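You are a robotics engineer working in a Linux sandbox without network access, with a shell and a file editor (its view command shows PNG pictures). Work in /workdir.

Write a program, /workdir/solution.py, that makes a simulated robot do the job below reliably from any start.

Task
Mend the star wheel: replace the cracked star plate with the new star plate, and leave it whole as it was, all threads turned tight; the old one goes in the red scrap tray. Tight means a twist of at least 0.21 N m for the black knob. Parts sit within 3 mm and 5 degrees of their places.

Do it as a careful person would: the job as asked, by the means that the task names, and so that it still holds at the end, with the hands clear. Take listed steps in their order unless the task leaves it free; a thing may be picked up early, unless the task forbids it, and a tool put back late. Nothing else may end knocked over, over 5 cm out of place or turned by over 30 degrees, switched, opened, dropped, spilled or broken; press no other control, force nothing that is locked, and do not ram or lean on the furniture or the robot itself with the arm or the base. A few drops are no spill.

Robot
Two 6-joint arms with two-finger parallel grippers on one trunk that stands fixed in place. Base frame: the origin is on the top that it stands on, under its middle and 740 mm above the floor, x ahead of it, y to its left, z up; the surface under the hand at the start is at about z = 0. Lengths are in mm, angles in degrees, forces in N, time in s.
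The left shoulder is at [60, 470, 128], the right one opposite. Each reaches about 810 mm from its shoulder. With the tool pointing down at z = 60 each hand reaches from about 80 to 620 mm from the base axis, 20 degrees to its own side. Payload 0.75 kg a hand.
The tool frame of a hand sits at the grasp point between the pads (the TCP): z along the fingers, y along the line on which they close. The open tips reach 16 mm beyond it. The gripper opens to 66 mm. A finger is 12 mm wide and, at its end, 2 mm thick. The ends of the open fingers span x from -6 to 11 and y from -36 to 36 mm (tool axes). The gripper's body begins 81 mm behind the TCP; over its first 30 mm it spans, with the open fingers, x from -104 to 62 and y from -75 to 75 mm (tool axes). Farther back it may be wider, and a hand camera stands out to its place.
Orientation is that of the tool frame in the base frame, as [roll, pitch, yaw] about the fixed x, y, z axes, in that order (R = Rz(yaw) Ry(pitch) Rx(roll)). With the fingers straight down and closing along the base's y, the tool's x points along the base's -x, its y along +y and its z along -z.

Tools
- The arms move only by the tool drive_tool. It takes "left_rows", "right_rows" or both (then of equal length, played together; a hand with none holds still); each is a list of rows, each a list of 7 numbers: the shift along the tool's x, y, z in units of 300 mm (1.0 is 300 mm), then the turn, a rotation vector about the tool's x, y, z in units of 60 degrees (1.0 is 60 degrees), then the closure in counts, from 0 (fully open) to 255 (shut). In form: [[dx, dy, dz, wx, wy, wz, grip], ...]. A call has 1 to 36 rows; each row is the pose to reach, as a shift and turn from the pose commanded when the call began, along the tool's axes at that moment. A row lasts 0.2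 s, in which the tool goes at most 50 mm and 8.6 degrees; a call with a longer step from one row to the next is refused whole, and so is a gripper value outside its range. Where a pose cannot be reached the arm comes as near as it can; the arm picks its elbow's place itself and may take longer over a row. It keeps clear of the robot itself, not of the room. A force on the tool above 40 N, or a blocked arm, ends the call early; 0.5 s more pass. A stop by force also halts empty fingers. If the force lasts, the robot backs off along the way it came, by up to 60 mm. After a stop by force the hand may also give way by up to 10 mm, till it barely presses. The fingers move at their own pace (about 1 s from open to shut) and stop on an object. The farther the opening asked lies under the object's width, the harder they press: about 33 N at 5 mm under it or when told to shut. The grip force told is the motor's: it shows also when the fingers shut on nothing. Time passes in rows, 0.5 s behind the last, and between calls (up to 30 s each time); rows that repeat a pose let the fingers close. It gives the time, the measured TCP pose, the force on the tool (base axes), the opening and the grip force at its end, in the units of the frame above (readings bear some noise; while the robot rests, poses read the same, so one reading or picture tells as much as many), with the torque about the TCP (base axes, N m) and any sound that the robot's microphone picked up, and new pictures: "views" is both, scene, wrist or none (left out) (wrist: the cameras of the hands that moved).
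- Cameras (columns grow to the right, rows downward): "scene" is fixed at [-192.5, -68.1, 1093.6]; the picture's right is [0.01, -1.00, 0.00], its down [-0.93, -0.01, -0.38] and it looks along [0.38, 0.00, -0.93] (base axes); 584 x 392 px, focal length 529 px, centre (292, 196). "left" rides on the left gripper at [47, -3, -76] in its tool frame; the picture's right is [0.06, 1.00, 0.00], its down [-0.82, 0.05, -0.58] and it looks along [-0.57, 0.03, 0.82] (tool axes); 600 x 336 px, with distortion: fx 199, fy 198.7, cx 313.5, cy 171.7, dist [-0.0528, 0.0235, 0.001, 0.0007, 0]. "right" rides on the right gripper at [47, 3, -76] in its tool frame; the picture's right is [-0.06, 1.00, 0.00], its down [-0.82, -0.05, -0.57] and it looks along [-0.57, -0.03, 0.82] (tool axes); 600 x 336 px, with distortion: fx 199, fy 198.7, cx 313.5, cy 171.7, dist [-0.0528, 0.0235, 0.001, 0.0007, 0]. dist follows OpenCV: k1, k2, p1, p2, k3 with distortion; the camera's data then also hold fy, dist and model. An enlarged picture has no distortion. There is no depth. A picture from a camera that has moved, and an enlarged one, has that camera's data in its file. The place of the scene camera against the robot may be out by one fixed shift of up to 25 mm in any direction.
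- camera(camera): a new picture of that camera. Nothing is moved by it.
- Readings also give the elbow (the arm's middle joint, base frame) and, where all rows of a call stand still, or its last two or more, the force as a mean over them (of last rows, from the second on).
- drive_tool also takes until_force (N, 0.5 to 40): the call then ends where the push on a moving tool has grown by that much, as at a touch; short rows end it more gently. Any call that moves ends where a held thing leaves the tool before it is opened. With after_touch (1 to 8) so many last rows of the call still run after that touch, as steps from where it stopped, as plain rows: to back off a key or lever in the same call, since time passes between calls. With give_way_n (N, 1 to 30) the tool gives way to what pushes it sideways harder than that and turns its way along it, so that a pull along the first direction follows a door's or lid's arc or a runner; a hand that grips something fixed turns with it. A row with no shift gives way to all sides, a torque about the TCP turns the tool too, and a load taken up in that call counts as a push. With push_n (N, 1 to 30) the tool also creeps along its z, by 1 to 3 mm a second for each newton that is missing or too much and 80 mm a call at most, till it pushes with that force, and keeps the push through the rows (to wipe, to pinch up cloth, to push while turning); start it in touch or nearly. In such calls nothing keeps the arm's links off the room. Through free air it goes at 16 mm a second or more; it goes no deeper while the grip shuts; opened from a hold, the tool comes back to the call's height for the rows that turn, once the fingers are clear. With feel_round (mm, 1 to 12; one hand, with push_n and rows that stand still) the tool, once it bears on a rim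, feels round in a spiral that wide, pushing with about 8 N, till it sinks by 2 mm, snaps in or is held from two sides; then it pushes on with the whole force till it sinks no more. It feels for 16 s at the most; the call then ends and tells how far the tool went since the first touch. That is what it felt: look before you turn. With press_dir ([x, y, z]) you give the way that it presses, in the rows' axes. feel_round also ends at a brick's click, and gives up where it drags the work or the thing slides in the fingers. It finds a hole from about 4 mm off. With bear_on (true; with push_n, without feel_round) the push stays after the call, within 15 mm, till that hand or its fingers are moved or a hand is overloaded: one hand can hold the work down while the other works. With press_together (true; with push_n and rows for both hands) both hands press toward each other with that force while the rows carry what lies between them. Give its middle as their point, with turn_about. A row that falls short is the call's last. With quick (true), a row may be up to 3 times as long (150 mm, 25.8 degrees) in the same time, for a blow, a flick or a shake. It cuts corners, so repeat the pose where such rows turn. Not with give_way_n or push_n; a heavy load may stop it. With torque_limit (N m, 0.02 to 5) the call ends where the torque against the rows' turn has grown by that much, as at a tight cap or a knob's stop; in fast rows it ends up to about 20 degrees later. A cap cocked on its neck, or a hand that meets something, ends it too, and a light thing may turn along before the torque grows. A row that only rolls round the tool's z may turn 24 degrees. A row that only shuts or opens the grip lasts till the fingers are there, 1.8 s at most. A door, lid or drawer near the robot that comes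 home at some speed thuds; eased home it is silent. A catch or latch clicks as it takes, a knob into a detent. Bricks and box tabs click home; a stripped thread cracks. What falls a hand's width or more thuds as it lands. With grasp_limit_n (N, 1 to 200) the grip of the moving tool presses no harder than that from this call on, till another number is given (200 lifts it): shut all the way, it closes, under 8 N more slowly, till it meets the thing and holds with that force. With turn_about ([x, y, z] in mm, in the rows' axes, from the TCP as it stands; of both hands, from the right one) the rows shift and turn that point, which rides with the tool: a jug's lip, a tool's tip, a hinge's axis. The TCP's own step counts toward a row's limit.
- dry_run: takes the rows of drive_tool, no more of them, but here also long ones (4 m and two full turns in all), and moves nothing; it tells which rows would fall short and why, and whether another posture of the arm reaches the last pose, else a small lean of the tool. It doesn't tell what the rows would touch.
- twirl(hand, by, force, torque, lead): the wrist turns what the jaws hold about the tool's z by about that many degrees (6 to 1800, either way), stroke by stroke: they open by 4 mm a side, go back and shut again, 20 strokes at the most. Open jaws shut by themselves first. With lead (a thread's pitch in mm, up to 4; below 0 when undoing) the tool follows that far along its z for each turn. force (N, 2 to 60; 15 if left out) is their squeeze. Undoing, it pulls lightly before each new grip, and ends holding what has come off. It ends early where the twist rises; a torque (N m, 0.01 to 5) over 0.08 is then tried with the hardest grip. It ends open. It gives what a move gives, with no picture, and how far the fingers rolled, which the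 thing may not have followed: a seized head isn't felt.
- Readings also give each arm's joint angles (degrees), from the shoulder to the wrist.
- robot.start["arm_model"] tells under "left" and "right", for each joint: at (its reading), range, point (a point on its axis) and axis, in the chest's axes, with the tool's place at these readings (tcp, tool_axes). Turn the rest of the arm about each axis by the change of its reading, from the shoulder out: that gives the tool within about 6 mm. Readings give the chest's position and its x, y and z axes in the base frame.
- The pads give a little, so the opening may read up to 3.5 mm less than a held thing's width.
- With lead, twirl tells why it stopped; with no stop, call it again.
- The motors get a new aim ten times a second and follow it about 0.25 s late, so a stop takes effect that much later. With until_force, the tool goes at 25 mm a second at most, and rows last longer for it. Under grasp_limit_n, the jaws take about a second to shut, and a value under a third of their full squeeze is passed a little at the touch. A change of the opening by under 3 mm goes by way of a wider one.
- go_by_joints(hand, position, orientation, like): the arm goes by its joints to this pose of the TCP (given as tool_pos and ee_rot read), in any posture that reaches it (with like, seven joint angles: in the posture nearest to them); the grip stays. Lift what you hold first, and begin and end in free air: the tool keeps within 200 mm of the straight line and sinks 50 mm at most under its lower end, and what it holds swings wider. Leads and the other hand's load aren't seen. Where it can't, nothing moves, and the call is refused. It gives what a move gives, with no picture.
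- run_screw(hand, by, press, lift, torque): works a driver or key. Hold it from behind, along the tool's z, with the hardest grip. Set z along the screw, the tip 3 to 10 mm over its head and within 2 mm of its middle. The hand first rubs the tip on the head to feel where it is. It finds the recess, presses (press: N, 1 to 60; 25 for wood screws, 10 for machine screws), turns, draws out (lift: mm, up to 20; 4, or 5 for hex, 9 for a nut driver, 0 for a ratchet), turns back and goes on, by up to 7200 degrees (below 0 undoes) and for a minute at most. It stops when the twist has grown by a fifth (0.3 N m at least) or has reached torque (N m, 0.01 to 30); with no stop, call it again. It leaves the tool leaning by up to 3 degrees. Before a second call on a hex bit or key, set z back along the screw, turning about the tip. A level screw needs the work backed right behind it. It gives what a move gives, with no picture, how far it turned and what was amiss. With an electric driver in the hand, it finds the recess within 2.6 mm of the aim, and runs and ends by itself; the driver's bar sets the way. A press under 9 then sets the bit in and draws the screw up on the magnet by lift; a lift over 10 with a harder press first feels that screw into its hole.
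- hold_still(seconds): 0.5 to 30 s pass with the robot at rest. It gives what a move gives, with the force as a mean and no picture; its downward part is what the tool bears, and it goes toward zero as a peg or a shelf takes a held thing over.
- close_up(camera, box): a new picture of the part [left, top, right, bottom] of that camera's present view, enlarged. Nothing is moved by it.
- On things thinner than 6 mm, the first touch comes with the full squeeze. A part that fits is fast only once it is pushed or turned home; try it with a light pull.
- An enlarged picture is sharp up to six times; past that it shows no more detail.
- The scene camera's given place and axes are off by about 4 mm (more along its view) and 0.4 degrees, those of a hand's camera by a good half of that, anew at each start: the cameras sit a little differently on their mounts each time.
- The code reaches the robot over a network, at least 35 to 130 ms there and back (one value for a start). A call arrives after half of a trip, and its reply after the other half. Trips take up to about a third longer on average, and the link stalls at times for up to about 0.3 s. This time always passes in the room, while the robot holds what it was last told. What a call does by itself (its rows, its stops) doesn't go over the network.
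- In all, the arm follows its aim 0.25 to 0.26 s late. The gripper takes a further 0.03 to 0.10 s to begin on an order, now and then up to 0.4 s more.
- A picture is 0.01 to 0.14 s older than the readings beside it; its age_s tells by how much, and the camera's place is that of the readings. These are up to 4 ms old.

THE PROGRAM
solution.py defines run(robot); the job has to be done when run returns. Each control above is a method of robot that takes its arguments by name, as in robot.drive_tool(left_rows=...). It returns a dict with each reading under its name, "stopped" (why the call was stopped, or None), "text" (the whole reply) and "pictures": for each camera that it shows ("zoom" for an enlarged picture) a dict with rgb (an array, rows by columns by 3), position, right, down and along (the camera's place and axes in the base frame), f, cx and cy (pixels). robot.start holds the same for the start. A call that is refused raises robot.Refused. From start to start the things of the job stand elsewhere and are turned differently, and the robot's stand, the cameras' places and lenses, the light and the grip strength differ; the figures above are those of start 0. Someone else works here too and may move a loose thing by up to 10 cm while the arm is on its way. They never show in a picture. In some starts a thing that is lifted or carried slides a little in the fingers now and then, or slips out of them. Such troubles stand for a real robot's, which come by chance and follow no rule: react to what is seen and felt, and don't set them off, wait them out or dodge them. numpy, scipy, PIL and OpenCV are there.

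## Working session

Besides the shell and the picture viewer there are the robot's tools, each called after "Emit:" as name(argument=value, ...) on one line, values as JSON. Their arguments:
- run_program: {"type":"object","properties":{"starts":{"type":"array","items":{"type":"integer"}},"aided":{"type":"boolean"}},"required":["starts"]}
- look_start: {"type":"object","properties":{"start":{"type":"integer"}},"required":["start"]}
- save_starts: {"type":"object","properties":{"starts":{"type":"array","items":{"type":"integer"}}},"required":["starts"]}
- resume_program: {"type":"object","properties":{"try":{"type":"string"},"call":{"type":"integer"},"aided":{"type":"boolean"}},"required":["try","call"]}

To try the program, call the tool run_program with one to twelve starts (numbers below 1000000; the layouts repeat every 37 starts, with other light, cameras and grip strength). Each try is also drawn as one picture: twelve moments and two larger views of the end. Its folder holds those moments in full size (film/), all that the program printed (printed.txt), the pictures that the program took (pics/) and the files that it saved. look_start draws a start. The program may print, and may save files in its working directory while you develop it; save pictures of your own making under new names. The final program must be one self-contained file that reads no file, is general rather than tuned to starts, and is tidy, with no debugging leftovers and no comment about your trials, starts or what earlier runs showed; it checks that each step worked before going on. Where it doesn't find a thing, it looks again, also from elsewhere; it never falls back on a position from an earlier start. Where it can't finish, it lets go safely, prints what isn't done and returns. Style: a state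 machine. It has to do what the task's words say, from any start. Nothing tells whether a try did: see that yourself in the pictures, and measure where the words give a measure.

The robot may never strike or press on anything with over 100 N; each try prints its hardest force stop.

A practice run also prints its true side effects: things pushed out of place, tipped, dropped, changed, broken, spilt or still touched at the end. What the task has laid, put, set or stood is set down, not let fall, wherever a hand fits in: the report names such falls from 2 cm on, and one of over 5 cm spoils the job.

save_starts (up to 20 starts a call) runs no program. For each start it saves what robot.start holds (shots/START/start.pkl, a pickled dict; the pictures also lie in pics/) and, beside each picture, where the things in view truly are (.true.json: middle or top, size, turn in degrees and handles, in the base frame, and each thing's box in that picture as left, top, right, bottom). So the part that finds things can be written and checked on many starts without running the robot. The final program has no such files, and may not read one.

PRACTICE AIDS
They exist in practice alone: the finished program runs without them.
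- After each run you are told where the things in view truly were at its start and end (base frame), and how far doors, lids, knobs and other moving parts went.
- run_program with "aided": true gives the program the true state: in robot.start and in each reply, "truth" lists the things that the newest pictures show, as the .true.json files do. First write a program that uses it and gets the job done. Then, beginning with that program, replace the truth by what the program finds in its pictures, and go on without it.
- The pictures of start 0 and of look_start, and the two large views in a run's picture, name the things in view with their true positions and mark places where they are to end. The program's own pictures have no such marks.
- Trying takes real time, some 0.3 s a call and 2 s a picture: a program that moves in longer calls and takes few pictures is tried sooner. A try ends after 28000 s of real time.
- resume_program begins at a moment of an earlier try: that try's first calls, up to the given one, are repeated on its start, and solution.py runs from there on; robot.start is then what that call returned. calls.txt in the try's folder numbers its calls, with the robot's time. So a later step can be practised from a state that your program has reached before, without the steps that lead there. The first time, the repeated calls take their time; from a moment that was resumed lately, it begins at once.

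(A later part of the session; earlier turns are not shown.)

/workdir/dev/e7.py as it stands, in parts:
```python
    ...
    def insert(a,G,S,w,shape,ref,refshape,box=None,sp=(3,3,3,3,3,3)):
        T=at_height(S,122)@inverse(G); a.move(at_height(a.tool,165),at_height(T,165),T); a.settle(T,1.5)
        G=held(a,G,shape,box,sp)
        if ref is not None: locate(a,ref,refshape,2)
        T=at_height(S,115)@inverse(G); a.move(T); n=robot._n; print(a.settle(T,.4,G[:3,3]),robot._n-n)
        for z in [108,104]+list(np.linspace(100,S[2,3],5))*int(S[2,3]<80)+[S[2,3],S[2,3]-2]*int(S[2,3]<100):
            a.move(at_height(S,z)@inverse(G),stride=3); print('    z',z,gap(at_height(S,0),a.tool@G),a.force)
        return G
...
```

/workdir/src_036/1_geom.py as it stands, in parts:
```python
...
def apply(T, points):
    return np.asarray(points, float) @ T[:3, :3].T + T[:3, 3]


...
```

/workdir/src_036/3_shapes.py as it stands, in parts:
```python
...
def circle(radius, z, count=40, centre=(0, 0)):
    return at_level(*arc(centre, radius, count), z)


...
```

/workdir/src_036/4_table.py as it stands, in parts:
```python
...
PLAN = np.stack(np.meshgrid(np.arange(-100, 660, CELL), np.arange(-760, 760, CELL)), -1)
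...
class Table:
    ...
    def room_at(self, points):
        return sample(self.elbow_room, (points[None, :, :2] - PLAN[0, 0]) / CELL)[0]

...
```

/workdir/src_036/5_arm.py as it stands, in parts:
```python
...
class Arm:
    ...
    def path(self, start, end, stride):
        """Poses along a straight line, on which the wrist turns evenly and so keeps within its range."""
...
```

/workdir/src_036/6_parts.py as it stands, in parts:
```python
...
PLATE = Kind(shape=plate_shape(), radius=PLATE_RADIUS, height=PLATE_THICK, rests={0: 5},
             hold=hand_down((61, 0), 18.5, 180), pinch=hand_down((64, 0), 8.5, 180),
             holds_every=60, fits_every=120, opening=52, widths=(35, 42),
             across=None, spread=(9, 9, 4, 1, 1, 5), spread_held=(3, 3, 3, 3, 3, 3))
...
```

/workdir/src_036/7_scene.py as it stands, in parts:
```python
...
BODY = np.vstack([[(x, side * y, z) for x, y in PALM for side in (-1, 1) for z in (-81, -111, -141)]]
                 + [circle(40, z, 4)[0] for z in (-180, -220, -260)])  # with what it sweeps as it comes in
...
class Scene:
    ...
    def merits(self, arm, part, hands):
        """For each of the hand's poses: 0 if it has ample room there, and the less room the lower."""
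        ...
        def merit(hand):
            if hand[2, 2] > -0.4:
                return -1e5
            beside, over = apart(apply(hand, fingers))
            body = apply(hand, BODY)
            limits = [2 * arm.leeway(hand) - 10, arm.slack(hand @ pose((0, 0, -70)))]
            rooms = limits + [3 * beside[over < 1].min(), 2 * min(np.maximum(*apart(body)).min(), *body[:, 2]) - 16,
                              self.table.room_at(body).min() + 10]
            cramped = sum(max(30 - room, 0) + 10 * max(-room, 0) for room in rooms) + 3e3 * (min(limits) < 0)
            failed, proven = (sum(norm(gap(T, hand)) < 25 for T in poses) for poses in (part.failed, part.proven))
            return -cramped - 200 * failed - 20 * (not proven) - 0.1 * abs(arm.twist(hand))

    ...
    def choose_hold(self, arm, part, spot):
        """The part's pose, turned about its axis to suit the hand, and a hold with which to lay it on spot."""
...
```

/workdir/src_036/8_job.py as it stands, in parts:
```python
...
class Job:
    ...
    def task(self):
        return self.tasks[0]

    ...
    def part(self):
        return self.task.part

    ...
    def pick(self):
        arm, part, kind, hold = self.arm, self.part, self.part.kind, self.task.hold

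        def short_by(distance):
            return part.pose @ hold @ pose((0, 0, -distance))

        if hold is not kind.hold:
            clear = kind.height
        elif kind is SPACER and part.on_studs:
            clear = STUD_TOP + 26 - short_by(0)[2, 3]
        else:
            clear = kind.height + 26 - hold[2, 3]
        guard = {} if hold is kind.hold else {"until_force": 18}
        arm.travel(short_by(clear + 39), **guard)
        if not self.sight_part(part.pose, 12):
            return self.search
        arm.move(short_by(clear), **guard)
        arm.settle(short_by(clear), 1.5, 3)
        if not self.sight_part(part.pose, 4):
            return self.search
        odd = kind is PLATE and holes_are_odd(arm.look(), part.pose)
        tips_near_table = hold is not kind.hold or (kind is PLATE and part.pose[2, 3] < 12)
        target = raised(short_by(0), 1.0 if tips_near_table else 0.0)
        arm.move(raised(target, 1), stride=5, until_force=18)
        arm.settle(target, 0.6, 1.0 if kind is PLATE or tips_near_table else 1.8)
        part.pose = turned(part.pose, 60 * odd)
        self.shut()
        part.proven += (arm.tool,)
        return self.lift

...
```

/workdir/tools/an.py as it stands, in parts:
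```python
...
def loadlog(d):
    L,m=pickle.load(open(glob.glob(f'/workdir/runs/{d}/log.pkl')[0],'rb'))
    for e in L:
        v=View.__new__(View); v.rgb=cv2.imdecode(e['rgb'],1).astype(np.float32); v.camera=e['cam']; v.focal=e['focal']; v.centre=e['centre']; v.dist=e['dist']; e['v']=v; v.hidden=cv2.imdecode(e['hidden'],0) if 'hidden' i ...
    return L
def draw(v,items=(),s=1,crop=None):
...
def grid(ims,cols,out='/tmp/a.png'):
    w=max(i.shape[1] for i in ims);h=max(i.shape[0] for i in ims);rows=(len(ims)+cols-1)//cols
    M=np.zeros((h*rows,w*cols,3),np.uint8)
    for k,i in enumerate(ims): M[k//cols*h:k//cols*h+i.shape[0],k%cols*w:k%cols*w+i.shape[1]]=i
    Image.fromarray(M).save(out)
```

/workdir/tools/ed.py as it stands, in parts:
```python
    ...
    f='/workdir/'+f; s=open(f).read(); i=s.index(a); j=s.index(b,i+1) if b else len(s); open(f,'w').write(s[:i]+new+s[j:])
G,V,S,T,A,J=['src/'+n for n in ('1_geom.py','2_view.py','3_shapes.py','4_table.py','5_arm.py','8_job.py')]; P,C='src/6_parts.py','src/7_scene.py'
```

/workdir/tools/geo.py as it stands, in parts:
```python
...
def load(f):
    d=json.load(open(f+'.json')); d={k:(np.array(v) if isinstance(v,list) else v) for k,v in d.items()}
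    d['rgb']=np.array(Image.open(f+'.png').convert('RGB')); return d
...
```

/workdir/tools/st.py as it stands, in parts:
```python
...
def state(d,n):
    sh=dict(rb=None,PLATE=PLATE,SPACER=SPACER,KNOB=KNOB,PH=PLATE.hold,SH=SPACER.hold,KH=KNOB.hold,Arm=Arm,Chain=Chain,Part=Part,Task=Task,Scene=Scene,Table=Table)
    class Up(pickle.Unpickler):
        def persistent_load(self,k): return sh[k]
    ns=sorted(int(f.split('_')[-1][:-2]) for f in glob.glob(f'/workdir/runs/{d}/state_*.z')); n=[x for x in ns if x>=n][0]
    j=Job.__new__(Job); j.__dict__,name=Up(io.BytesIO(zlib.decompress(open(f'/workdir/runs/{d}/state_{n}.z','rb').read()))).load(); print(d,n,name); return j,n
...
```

```bash
cd /workdir && cat > tools/mnt.sh <<'E'
#!/bin/bash
# mnt.sh RUN "new plate": story of the mounting
awk -v p="$2 to the wheel" '/^STATE/{on=index($0,p); if(on)print} on&&/^ +\. /{last=$0} on&&(/seek/||/SETBACK/){if(last)print last; last=""; print}' /workdir/runs/$1/out.txt | sed -e 's/  */ /g' | cut -c1-125 | awk '/sight_load/{k=$2; if(k==pk){n++; next}} {if(n)print "   +" n " more fits"; n=0; pk=k; print}'
E
chmod +x tools/mnt.sh; tools/mnt.sh 036_start161 "new plate" | sed -n '/STATE mount/,$p'; echo; tools/mnt.sh 036_start83 "blue plate" | sed -n '/STATE mount/,$p'; echo;  tools/mnt.sh 036_start57 "blue plate" | sed -n '/STATE mount/,$p'; echo;  tools/mnt.sh 036_start17 "new plate" | sed -n '/STATE mount/,$p'; grep -h SETBACK runs/036_start{164,167}/out.txt
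```

```text
STATE mount 487 new plate to the wheel 
 . 492 725.5 l [207.55 100.05 144.42] tw -52 ln 0.6 w 37.5 F [0.9, -0.6, -4.9] -0.01
 seek 143 sight_load shape 0.4 [ 2.4 -0.72 -3.66 -0.09 1.8 0.76] -> [-58.21 -0.62 17.35] 2.2
   +2 more fits
 . 500 733.0 l [208.36 102.26 126.18] tw -52 ln 5.1 w 37.5 F [-0.2, 0.0, 1.3] -0.01
 seek 144 sight_load shape 0.97 [-0.06 0.03 0.17 0.04 0. -0. ] -> [-59.8 0.26 27.75] 5.0
 . 507 740.1 l [208.68 102.21 71.64] tw -52 ln 5.1 w 37.5 F [1.2, 2.3, 9.1] 0.01
 seek 145 sight_load shape 0.52 [-6.04 -1.5 -1.51 -1.19 -1.97 -0.87] -> [-65.84 -1.24 26.23] 3.2
   +18 more fits
 . 510 745.2 l [207.19 99.91 143.15] tw -52 ln 1.1 w 37.5 F [0.1, -0.1, -5.2] 0.0
 seek 146 sight_load shape 0.76 [ 3.87 -0.45 2.44 1.01 2.96 -0.04] -> [-55.79 0.13 21.13] 2.9
 . 515 749.6 l [206.4 95.98 127.17] tw -52 ln 3.5 w 37.5 F [-0.1, 1.6, 7.6] -0.08
 seek 147 sight_load shape 0.37 [-2.88 0.02 -3.94 1.03 -0.63 0.63] -> [-58.67 0.15 17.19] 2.4
   +1 more fits
 . 517 751.1 l [206.62 99.87 142.93] tw -52 ln 4.3 w 37.5 F [-1.1, 4.7, -3.0] 0.01
 seek 148 sight_load shape 1.0 [-0.03 0.01 -0.17 0.01 -0.2 0.01] -> [-61.12 0.14 16.54] 4.6
 . 520 753.4 l [207.06 99.9 124.64] tw -52 ln 4.8 w 37.5 F [-0.1, -0.3, 0.8] -0.01
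 seek 149 sight_load shape 0.96 [-0.04 -0. 0.07 -0.02 -0.03 -0.01] -> [-61.15 0.14 16.61] 4.6
 . 527 760.7 l [207.66 100.31 71.41] tw -52 ln 4.6 w 37.5 F [0.1, 1.2, 11.0] -0.05
 seek 150 sight_load shape 0.85 [ 0. -0.05 -0.23 0.15 -0.13 0.08] -> [-61.15 0.09 16.38] 4.8
STATE check_seat 531 new plate to the wheel 
 . 531 765.0 l [202.74 93.07 149.94] tw -51 ln 4.4 w 52.2 F [0.4, -1.1, -2.5] 0.0
 seek 151 sight_part shape 0.87 [-0.81 0.73 0.02 0.16 0.25 -0.05] -> [176.37 48.77 50.02] 0.3
STATE end_task 532 new plate to the wheel 

STATE mount 614 blue plate to the wheel 
 . 615 900.3 l [146.74 103. 141.24] tw 17 ln 1.3 w 37.5 F [-0.5, -1.3, 1.5] 0.0
 seek 171 sight_load shape 0.97 [-0.01 -0.01 0.13 -0.03 0. 0.06] -> [-60.84 -0.06 19.34] 0.2
 . 621 905.5 l [146.51 102.11 124.78] tw 17 ln 0.3 w 37.5 F [-0.6, -2.0, 2.0] -0.01
 seek 172 sight_load shape 0.97 [-0.02 -0.02 0.08 0.01 0.06 0.04] -> [-60.86 -0.07 19.42] 0.2
 . 624 907.4 l [145.96 102.32 116.64] tw 17 ln 0.0 w 37.5 F [-0.1, 0.3, 10.2] 0.04
 seek 173 sight_load shape 0.87 [-0.02 0.05 -0.02 0.17 -0.07 -0.01] -> [-60.89 -0.02 19.4 ] 0.1
 . 626 909.3 l [146.18 102.58 142.85] tw 17 ln 0.3 w 37.5 F [0.3, -0.3, -5.0] 0.02
 seek 174 sight_load shape 0.97 [ 0.05 -0.05 -0.03 -0.14 0.05 0.06] -> [-60.84 -0.07 19.37] 0.1
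 . 631 913.6 l [146.1 102.13 123.98] tw 17 ln 0.3 w 37.5 F [0.1, -0.4, 0.5] 0.01
 seek 175 sight_load shape 0.97 [ 0.01 0.02 0.07 0.02 0.05 -0.05] -> [-60.83 -0.06 19.44] 0.1
 . 634 915.5 l [146.55 101.61 117.05] tw 17 ln 0.2 w 37.5 F [-0.1, 1.3, 9.3] 0.0
 seek 176 sight_load shape 0.89 [-0.03 -0. -0.09 0.17 -0.11 0.01] -> [-60.86 -0.06 19.36] 0.1
 . 636 917.4 l [145.79 102.61 142.61] tw 17 ln 0.2 w 37.5 F [1.1, -0.7, -5.4] 0.01
 seek 177 sight_load shape 0.98 [-0. 0. 0.06 -0.2 0.05 0.01] -> [-60.86 -0.06 19.42] 0.1
 . 641 921.7 l [145.4 102.16 123.75] tw 17 ln 0.1 w 37.5 F [0.3, -2.2, 2.0] 0.02
 seek 178 sight_load shape 0.97 [ 0.02 -0.01 0.05 0.06 0.05 0.01] -> [-60.84 -0.07 19.47] 0.1
 . 644 923.6 l [145.37 102.43 116.74] tw 17 ln 0.3 w 37.5 F [-0.7, -1.6, 8.5] -0.02
 seek 179 sight_load shape 0.89 [ 0.03 0.1 -0.07 0.08 0.04 -0.06] -> [-60.81 0.03 19.41] 0.0
 . 647 926.5 l [146.49 102.99 141.45] tw 17 ln 0.1 w 37.5 F [-0.1, 1.1, -3.9] -0.03
 seek 180 sight_load shape 0.97 [-0. -0.13 0.11 -0.06 0.02 0.11] -> [-60.82 -0.1 19.52] 0.1
 . 652 930.8 l [147.6 101.54 128.89] tw 17 ln 0.3 w 37.5 F [0.5, 1.5, 13.6] 0.02
 seek 181 sight_load shape 0.98 [-0.05 0.04 -0.19 -0.06 -0.19 -0.1 ] -> [-60.86 -0.06 19.33] 0.2
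 . 655 933.3 l [146.87 102.66 143.95] tw 17 ln 0.4 w 37.5 F [1.2, -1.2, -5.7] -0.01
 seek 182 sight_load shape 0.95 [-0. -0.02 -0.04 0.03 -0.06 0.08] -> [-60.87 -0.08 19.29] 0.2
 . 662 939.6 l [145.61 102.25 123.56] tw 17 ln 0.2 w 37.5 F [0.9, -0.9, 1.0] 0.0
 seek 183 sight_load shape 0.97 [-0.01 0. 0.1 0.03 0.07 -0.02] -> [-60.87 -0.08 19.4 ] 0.1
 . 669 944.7 l [145.9 101.39 110.73] tw 17 ln 0.1 w 37.5 F [-1.0, 0.8, 11.3] 0.02
 seek 184 sight_load shape 0.89 [-0.01 0.07 -0.07 0.26 -0.08 0.01] -> [-60.88 -0.01 19.32] 0.3
STATE check_seat 673 blue plate to the wheel 
 . 673 948.3 l [146.77 101.54 151.59] tw 17 ln 0.4 w 52.6 F [0.3, -0.3, -3.9] 0.01
 seek 185 sight_part shape 0.84 [ 0.04 -0.62 -0.48 -0.1 0.15 -0.16] -> [176.8 48.9 91.52] 0.2
STATE end_task 674 blue plate to the wheel 

STATE mount 630 blue plate to the wheel 
 . 633 956.0 l [ 96.46 153.85 144.79] tw 23 ln 0.4 w 37.7 F [-0.1, -3.7, -0.4] -0.04
 seek 173 sight_load shape 0.97 [-0.07 0. 0.17 0.01 0. 0.03] -> [-60.71 0.12 20.97] 0.4
 . 646 969.0 l [ 95.32 154.18 124.26] tw 23 ln 0.5 w 37.7 F [0.9, 0.3, 1.1] -0.01
 seek 174 sight_load shape 0.97 [ 0.03 -0.03 0.1 0. 0.15 0.03] -> [-60.68 0.09 21.07] 0.5
 . 649 971.1 l [ 95.8 152.77 117.99] tw 23 ln 0.3 w 37.7 F [-1.9, 2.5, 9.7] 0.01
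 seek 175 sight_load shape 0.95 [-0.08 -0.03 -0.18 0.1 -0.29 0.03] -> [-60.76 0.06 20.9 ] 0.3
 . 651 973.2 l [ 97.44 152.88 144.56] tw 23 ln 0.4 w 37.7 F [-0.3, -0.9, -5.4] -0.03
 seek 176 sight_load shape 0.98 [ 0.06 0.03 -0.05 -0.14 0.07 -0.06] -> [-60.7 0.1 20.85] 0.3
 . 659 980.9 l [ 96.55 154.05 122.19] tw 23 ln 0.8 w 37.7 F [-0.1, -0.4, 1.5] -0.01
 seek 177 sight_load shape 0.96 [-0.05 -0.04 0.1 0.11 0. 0.04] -> [-60.75 0.05 20.95] 0.3
 . 663 983.7 l [ 96.94 153.08 117.99] tw 23 ln 0.3 w 37.7 F [-0.8, 4.6, 12.6] -0.04
 seek 178 sight_load shape 0.95 [-0.02 0. -0.48 0.13 -0.37 0.04] -> [-60.77 0.06 20.47] 0.4
 . 665 985.7 l [ 96.33 152.75 143.86] tw 23 ln 0.3 w 37.7 F [0.2, -1.8, -4.4] -0.01
 seek 179 sight_load shape 0.98 [ 0.06 0.02 -0.06 -0.14 0.07 -0.05] -> [-60.71 0.08 20.41] 0.3
 . 673 993.5 l [ 97.06 153.48 123.04] tw 23 ln 0.8 w 37.7 F [-0.5, -1.1, 1.2] -0.03
 seek 180 sight_load shape 0.94 [-0.07 -0. 0.16 0.04 -0.04 0.01] -> [-60.78 0.07 20.57] 0.3
 . 681 999.8 l [ 96.03 154.01 111.92] tw 23 ln 0.5 w 37.7 F [0.4, 1.2, 6.3] 0.03
 seek 181 sight_load shape 0.88 [ 0.01 -0.04 -0.01 0.17 0.04 0.04] -> [-60.77 0.04 20.56] 0.5
STATE check_seat 685 blue plate to the wheel 
 . 685 1003.6 l [ 95.37 153.47 151.05] tw 23 ln 0.9 w 52.6 F [0.7, -0.5, -3.9] -0.05
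 seek 182 sight_part shape 0.86 [-0.03 0.36 -0.55 -0.17 0.09 0.07] -> [126.58 100.65 91.45] 0.2
STATE end_task 686 blue plate to the wheel 

STATE mount 476 new plate to the wheel 
 . 478 738.5 l [142.19 102.08 140.55] tw 17 ln 0.7 w 37.7 F [1.3, -6.3, -0.4] 0.01
 seek 136 sight_load shape 0.97 [ 0.06 0.07 0.31 -0.23 0.36 -0.05] -> [-60.53 -0.04 17.86] 0.2
 . 481 740.9 l [142.54 102.5 120.41] tw 17 ln 0.3 w 37.7 F [-0.5, 0.1, 1.0] -0.02
 seek 137 sight_load shape 0.96 [-0.03 -0.05 0.14 0.07 0.06 0.01] -> [-60.56 -0.09 18. ] 0.2
 . 487 747.3 l [141.15 102.64 66.85] tw 17 ln 0.3 w 37.8 F [0.3, -0.7, 8.8] -0.02
 seek 138 sight_load shape 0.34 [-0.86 0.23 0.11 0.48 -1.52 -0.14] -> [-61.43 0.13 18.11] 1.4
   +18 more fits
 . 489 751.5 l [142.76 101.62 141.84] tw 17 ln 6.9 w 37.8 F [-1.3, 3.8, -3.5] 0.0
 seek 139 sight_load shape 0.49 [ 1.99 -0.59 2.42 0.67 2.47 -1.11] -> [-59.17 -0.26 13.74] 4.7
   +2 more fits
 . 499 760.9 l [141.57 102.69 126.63] tw 17 ln 3.3 w 37.8 F [0.9, -2.7, 1.9] -0.04
 seek 140 sight_load shape 0.96 [ 2.04 -0.14 -1.21 0.13 0.71 0.16] -> [-61.12 -0.11 15.03] 3.0
 . 502 763.4 l [142.4 102.53 143.71] tw 17 ln 2.9 w 37.8 F [0.2, -2.2, -3.2] 0.0
 seek 141 sight_load shape 0.97 [ 0.06 -0.01 0.1 -0.21 0.19 -0.07] -> [-61.06 -0.12 15.12] 2.8
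 . 507 767.8 l [142.59 101.19 122.73] tw 17 ln 2.8 w 37.8 F [-0.1, -0.4, 2.6] 0.02
 seek 142 sight_load shape 0.94 [ 0.05 -0.03 0.16 0.09 0.13 0.05] -> [-61.02 -0.15 15.29] 2.7
 . 513 774.4 l [142.05 101.57 68.27] tw 17 ln 2.4 w 37.8 F [0.0, 0.6, 6.6] 0.08
 seek 143 sight_load shape 0.77 [-0.03 0.01 0.05 0.1 -0.03 -0.01] -> [-61.05 -0.14 15.33] 2.7
STATE check_seat 517 new plate to the wheel 
 . 517 778.9 l [145.24 98.99 149.45] tw 17 ln 2.0 w 51.8 F [0.2, -1.5, -4.0] 0.0
 seek 144 sight_part shape 0.85 [ 0.94 -0.07 0.64 -0.22 -0.14 0.22] -> [172.89 49.12 50.64] 0.3
STATE end_task 518 new plate to the wheel 
SETBACK 436 stopped in row 14 (right hand): the held thing left the tool; the commanded ['lift', 'move', 'follow']
SETBACK 367 stopped in row 22 (left hand): the held thing left the tool; the commanded  ['lay', 'set_down', 'travel']
```

```bash
cd /workdir && cat > /tmp/c.py <<'E'
import sys; sys.path.insert(0,'/workdir/tools')
from an import *
ims=[]
for r,ks in (('036_start161',(145,150)),('036_start17',(138,143))):
    L=loadlog(r); S=pickle.load(open(f'/workdir/runs/{r}/log.pkl','rb'))[1]
    for k in ks:
        s=[s for s in S if s[0]==k][0]; v=L[k]['v']; v.camera=s[3]
        ims.append(draw(v,[(PLATE.shape,s[4])],1.49))
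grid(ims,2)
E
python3 /tmp/c.py
```

```text
(no output)
```

View /tmp/a.png

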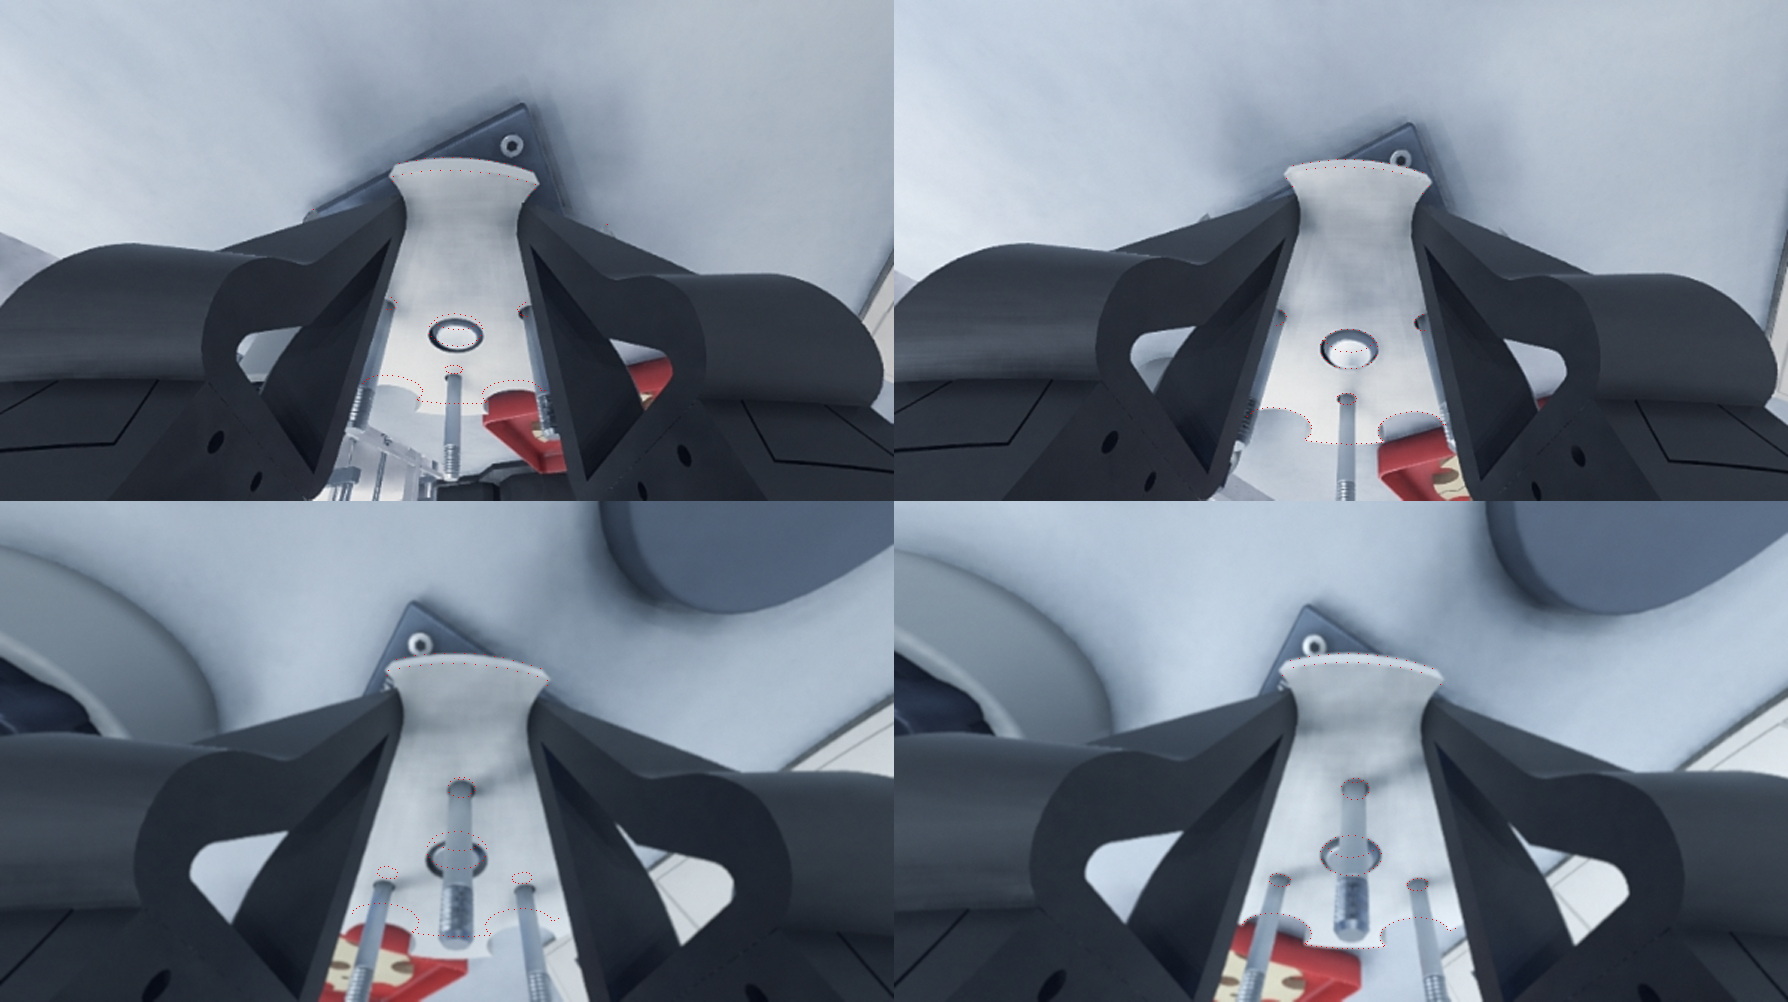

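```bash
cd /workdir && cat tools/st.py; ls runs/036_start148/state*; cat > /tmp/r.py <<'E'
import sys; sys.path.insert(0,'/workdir/tools')
from st import *
import re,os
for d in sorted(glob.glob('/workdir/runs/03[56]_*')):
    out=[]
    for f in sorted(glob.glob(d+'/state_*.z'),key=lambda f:int(re.findall(r'\d+',f)[-1])):
        n=int(re.findall(r'\d+',f)[-1]); j,name=load(os.path.basename(d),n)
        if name!='begin_task' or j.part.on_studs: continue
        arm=j.task.arm
        T,h=j.scene.choose_hold(arm,j.part,j.spot)
        r=j.scene.table.room_at(apply(T@h,BODY)).min()
        out.append(f"{r:.0f}"+('' if h is j.part.kind.hold else 's'))
    print(os.path.basename(d),*out)
E
python3 /tmp/r.py
```

```text
import sys; sys.path.insert(0,'/workdir/tools')
from an import *
import lib,zlib,io,time
def state(d,n):
    sh=dict(rb=None,PLATE=PLATE,SPACER=SPACER,KNOB=KNOB,PH=PLATE.hold,SH=SPACER.hold,KH=KNOB.hold,Arm=Arm,Chain=Chain,Part=Part,Task=Task,Scene=Scene,Table=Table)
    class Up(pickle.Unpickler):
        def persistent_load(self,k): return sh[k]
    ns=sorted(int(f.split('_')[-1][:-2]) for f in glob.glob(f'/workdir/runs/{d}/state_*.z')); n=[x for x in ns if x>=n][0]
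    j=Job.__new__(Job); j.__dict__,name=Up(io.BytesIO(zlib.decompress(open(f'/workdir/runs/{d}/state_{n}.z','rb').read()))).load(); print(d,n,name); return j,n
if __name__=='__main__':
  for d,n,p in (('020_start12',386,(190,264)),('020_start20',355,(107,69)),('020_start13',623,(125,103))):
    j,n=state(d,n); L=loadlog(d)
    for e in [e for e in L if e['by']=='search' and e['n']>n][:4]:
        t=time.time(); l=sorted(j.scene.leads(e['v'],j.part),key=lambda l:-l[1]); print('  ',len(l),[(i,x[0],round(x[1],2)) for i,x in enumerate(l) if norm(x[0][:2]-p)<14],round(time.time()-t,1))
  for d,n in (('020_start5',700),('020_start13',790),('020_start7',380),('020_start2',520)):
    j,n=state(d,n); sc,a,p=j.scene,j.arm,j.part; p.failed=(); p.spot=sc.free_spot(p,[a,a],True)
    T,h=sc.choose_hold(a,p); H=T@h; pl2,m2=sc.placing(a,p,h,p.spot)
    print('  ',p.name,p.middle,'axis',T[:3,2],'z',H[:3,2],'y',H[:3,1],'merit',round(sc.merits(a,p,[H])[0]),'-> tilt',round(np.degrees(np.arccos(pl2[2,2]))),round(m2))
runs/036_start148/state_132.z
runs/036_start148/state_207.z
runs/036_start148/state_284.z
runs/036_start148/state_315.z
runs/036_start148/state_347.z
runs/036_start148/state_372.z
runs/036_start148/state_406.z
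runs/036_start148/state_447.z
runs/036_start148/state_489.z
runs/036_start148/state_494.z
runs/036_start148/state_498.z
runs/036_start148/state_508.z
runs/036_start148/state_51.z
runs/036_start148/state_512.z
runs/036_start148/state_539.z
runs/036_start148/state_583.z
runs/036_start148/state_618.z
runs/036_start148/state_649.z
runs/036_start148/state_686.z
runs/036_start148/state_785.z
runs/036_start148/state_880.zTraceback (most recent call last):
  File "/tmp/r.py", line 7, in <module>
    n=int(re.findall(r'\d+',f)[-1]); j,name=load(os.path.basename(d),n)
                                            ^^^^
NameError: name 'load' is not defined. Did you mean: 'float'?
```

```bash
cd /workdir && cat > /tmp/r.py <<'E'
import sys; sys.path.insert(0,'/workdir/tools')
from st import *
import re,os,contextlib
for d in sorted(glob.glob('/workdir/runs/03[56]_*')):
    out=[]
    for f in sorted(glob.glob(d+'/state_*.z'),key=lambda f:int(re.findall(r'\d+',f)[-1])):
        n=int(re.findall(r'\d+',f)[-1]); b=io.StringIO()
        with contextlib.redirect_stdout(b): j,_=state(os.path.basename(d),n)
        if 'begin_task' not in b.getvalue() or j.part.on_studs: continue
        arm=j.task.arm
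        T,h=j.scene.choose_hold(arm,j.part,j.spot)
        r=j.scene.table.room_at(apply(T@h,BODY)).min()
        out.append(f"{r:.0f}"+('' if h is j.part.kind.hold else 's')+(f"({j.scene.merits(arm,j.part,[T@h])[0]:.0f})" if r<10 else ''))
    print(os.path.basename(d),*out)
j,_=state('036_start148',498); t=j.scene.table
im=np.dstack([np.clip(128+t.elbow_room,0,255),t.bare*120+60,(t.elbow_room>0)*120]).astype(np.uint8)
im=cv2.resize(im,None,fx=2,fy=2)
px=lambda p:tuple(int(x) for x in (np.array(p[:2])-PLAN[0,0]))
cv2.circle(im,px((535,580)),58,(255,255,255),1)
T,h=j.scene.choose_hold(j.arm,j.part,j.spot)
for p in apply(T@h,BODY): cv2.circle(im,px(p),2,(255,0,0),-1)
Image.fromarray(im[800:]).save('/tmp/a.png')
E
python3 /tmp/r.py
```

```text
035_start160 68 2(-26) 16 12 89 34 4(-16) 2(-32)
035_start161 70s 63s 75s
035_start162 68 60 57 62 115 112 58 82
035_start163 77 52 106 126 48 69 19 37
035_start164 93 40 18 22 109 37 35 53 53
035_start165 40 51 17 29 22 65 59 43
035_start166 116 24 22s 21 44 -0(-34) 134 87 51 43
035_start167 102 57 30 24 93 82 52 94
035_start168 53 57 31 43 81 134 77 58
035_start169 66 67 67 16 32 81 52 117 77
035_start170 66 75 22 36 149 52 97 80 24
035_start171 111 48 38 44 90 93 92 39
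036_start148 128 34 -14(-117) 7s(-38) 27 52 25 62 119 72 47
036_start149 71 46 50 60 104 96 99 47 81
036_start150 46 29 68 57 172 119 64 89
036_start161 137 52 56 30 52 104 79 38
036_start164 51 38 14 22 110 37 37 53
036_start167 44 105 57 53 19 94 71 58 97
036_start17 33 33 29 23 27 18 -3(-58) 59 52 45
036_start21 65 48 60 25 85 106 81 33
036_start43 107 65 29 31 104 32 121 75 73
036_start57 51 58 35 64 86 107 69 59
036_start83 117 84 66 59 152 110 60 43
036_start9 107 19 62 55 147 109 59 90
036_start148 498 begin_task
```

View /tmp/a.png

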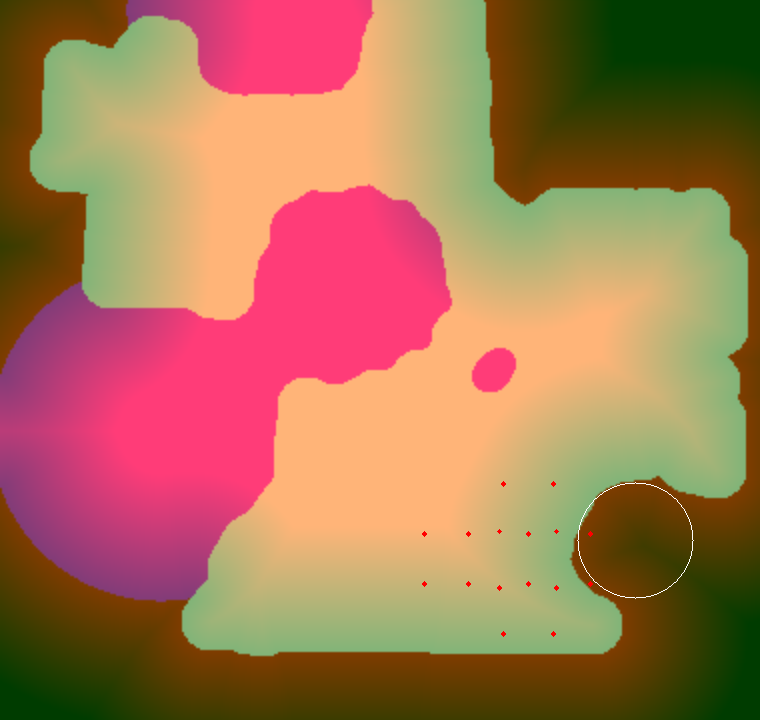

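```bash
cd /workdir && python3 - <<'E'
def sub(p,a,b):
    s=open(p).read(); assert s.count(a)==1,(s.count(a),a); open(p,'w').write(s.replace(a,b))
J='src/8_job.py'
sub('src/7_scene.py','self.table.room_at(body).min() + 10]','2 * self.table.room_at(body).min()]')
sub(J,'''        guard = {} if hold is kind.hold else {"until_force": 18}
''','''        roomy = hold is kind.hold and self.scene.table.room_at(apply(short_by(0), BODY)).min() > 5
        guard = {} if roomy else {"until_force": 18}
''')
E
./mk.sh dev/dbg2.py; sed -i '/^j,_=state/,$d' /tmp/r.py; sed -i 's/ or j.part.on_studs: continue/ or (j.part.on_studs and j.part.kind is KNOB): continue/' /tmp/r.py; python3 /tmp/r.py; grep -c "'hold', [1-9]" runs/034*/out.txt runs/03[56]*/out.txt | grep -v ':0'; grep "SETBACK.*'pick', 'travel'" runs/03[456]*/out.txt | cut -c1-150
```

```text
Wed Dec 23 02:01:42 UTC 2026
035_start160 47 40 57 85 32 68 2(-34) 16 12 89 34 4(-22) 2(-40)
035_start161 46 40 57 97 76 38 86 78 87 37 30 82 86 40 70s 63s 75s
035_start162 46 40 58 76 34 68 60 57 62 115 112 58 82
035_start163 61 50 59 88 44 77 52 106 126 48 69 19 37
035_start164 44 40 58 85 31 93 40 18 22 109 37 35 53 53
035_start165 53 40 58 48 60 40 51 17 29 22 65 59 43
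035_start166 45 40 58 78 32 116 24 22s 21 44 -0(-55) 134 87 51 43
035_start167 70 40 70 63 29 102 57 30 24 93 82 52 94
035_start168 69 50 63 88 46 53 57 31 43 81 134 77 58
035_start169 68 37 62 79 44 66 67 67 16 32 81 52 117 77
035_start170 52 40 58 68 74 66 75 22 36 149 52 97 80 24
035_start171 51 40 58 73 33 111 48 38 44 90 93 92 39
036_start148 45 40 57 80 31 128 34 7s(-41) 7s(-41) 27 52 25 62 119 72 47
036_start149 46 40 57 82 33 71 46 50 60 104 96 99 47 81
036_start150 49 40 58 48 59 46 29 68 57 172 119 64 89
036_start161 49 40 58 80 34 35 137 52 56 30 52 104 79 38
036_start164 44 40 58 90 32 32 51 38 14 22 110 37 37 53
036_start167 69 40 68 44 63 28 105 57 53 19 94 71 58 97
036_start17 52 40 57 53 63 33 33 29 23 27 18 -3(-137) 59 52 45
036_start21 68 38 62 78 48 65 48 60 25 85 106 81 33
036_start43 44 40 58 50 32 107 65 29 31 104 32 121 75 73
036_start57 68 50 62 88 43 51 58 35 64 86 107 69 59
036_start83 50 40 58 68 30 117 84 66 59 152 110 60 43
036_start9 45 40 57 67 31 107 19 62 55 147 109 59 90
runs/034_start115/out.txt:1
runs/034_start119/out.txt:8
runs/034_start123/out.txt:1
runs/034_start127/out.txt:2
runs/034_start132/out.txt:2
runs/035_start161/out.txt:2
runs/035_start166/out.txt:1
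runs/036_start148/out.txt:1
runs/034_start119/out.txt:SETBACK 1350 stopped in row 30 (left hand): the force on the tool changed by as much as  ['pick', 'travel', 'move']
runs/034_start119/out.txt:SETBACK 1650 stopped in row 13 (left hand): the force on the tool changed by as much as  ['pick', 'travel', 'move']
runs/034_start119/out.txt:SETBACK 1662 stopped in row 13 (left hand): the force on the tool changed by as much as  ['pick', 'travel', 'move']
```

```bash
cd /workdir && cp -r src src_037
```

```text
(no output)
```

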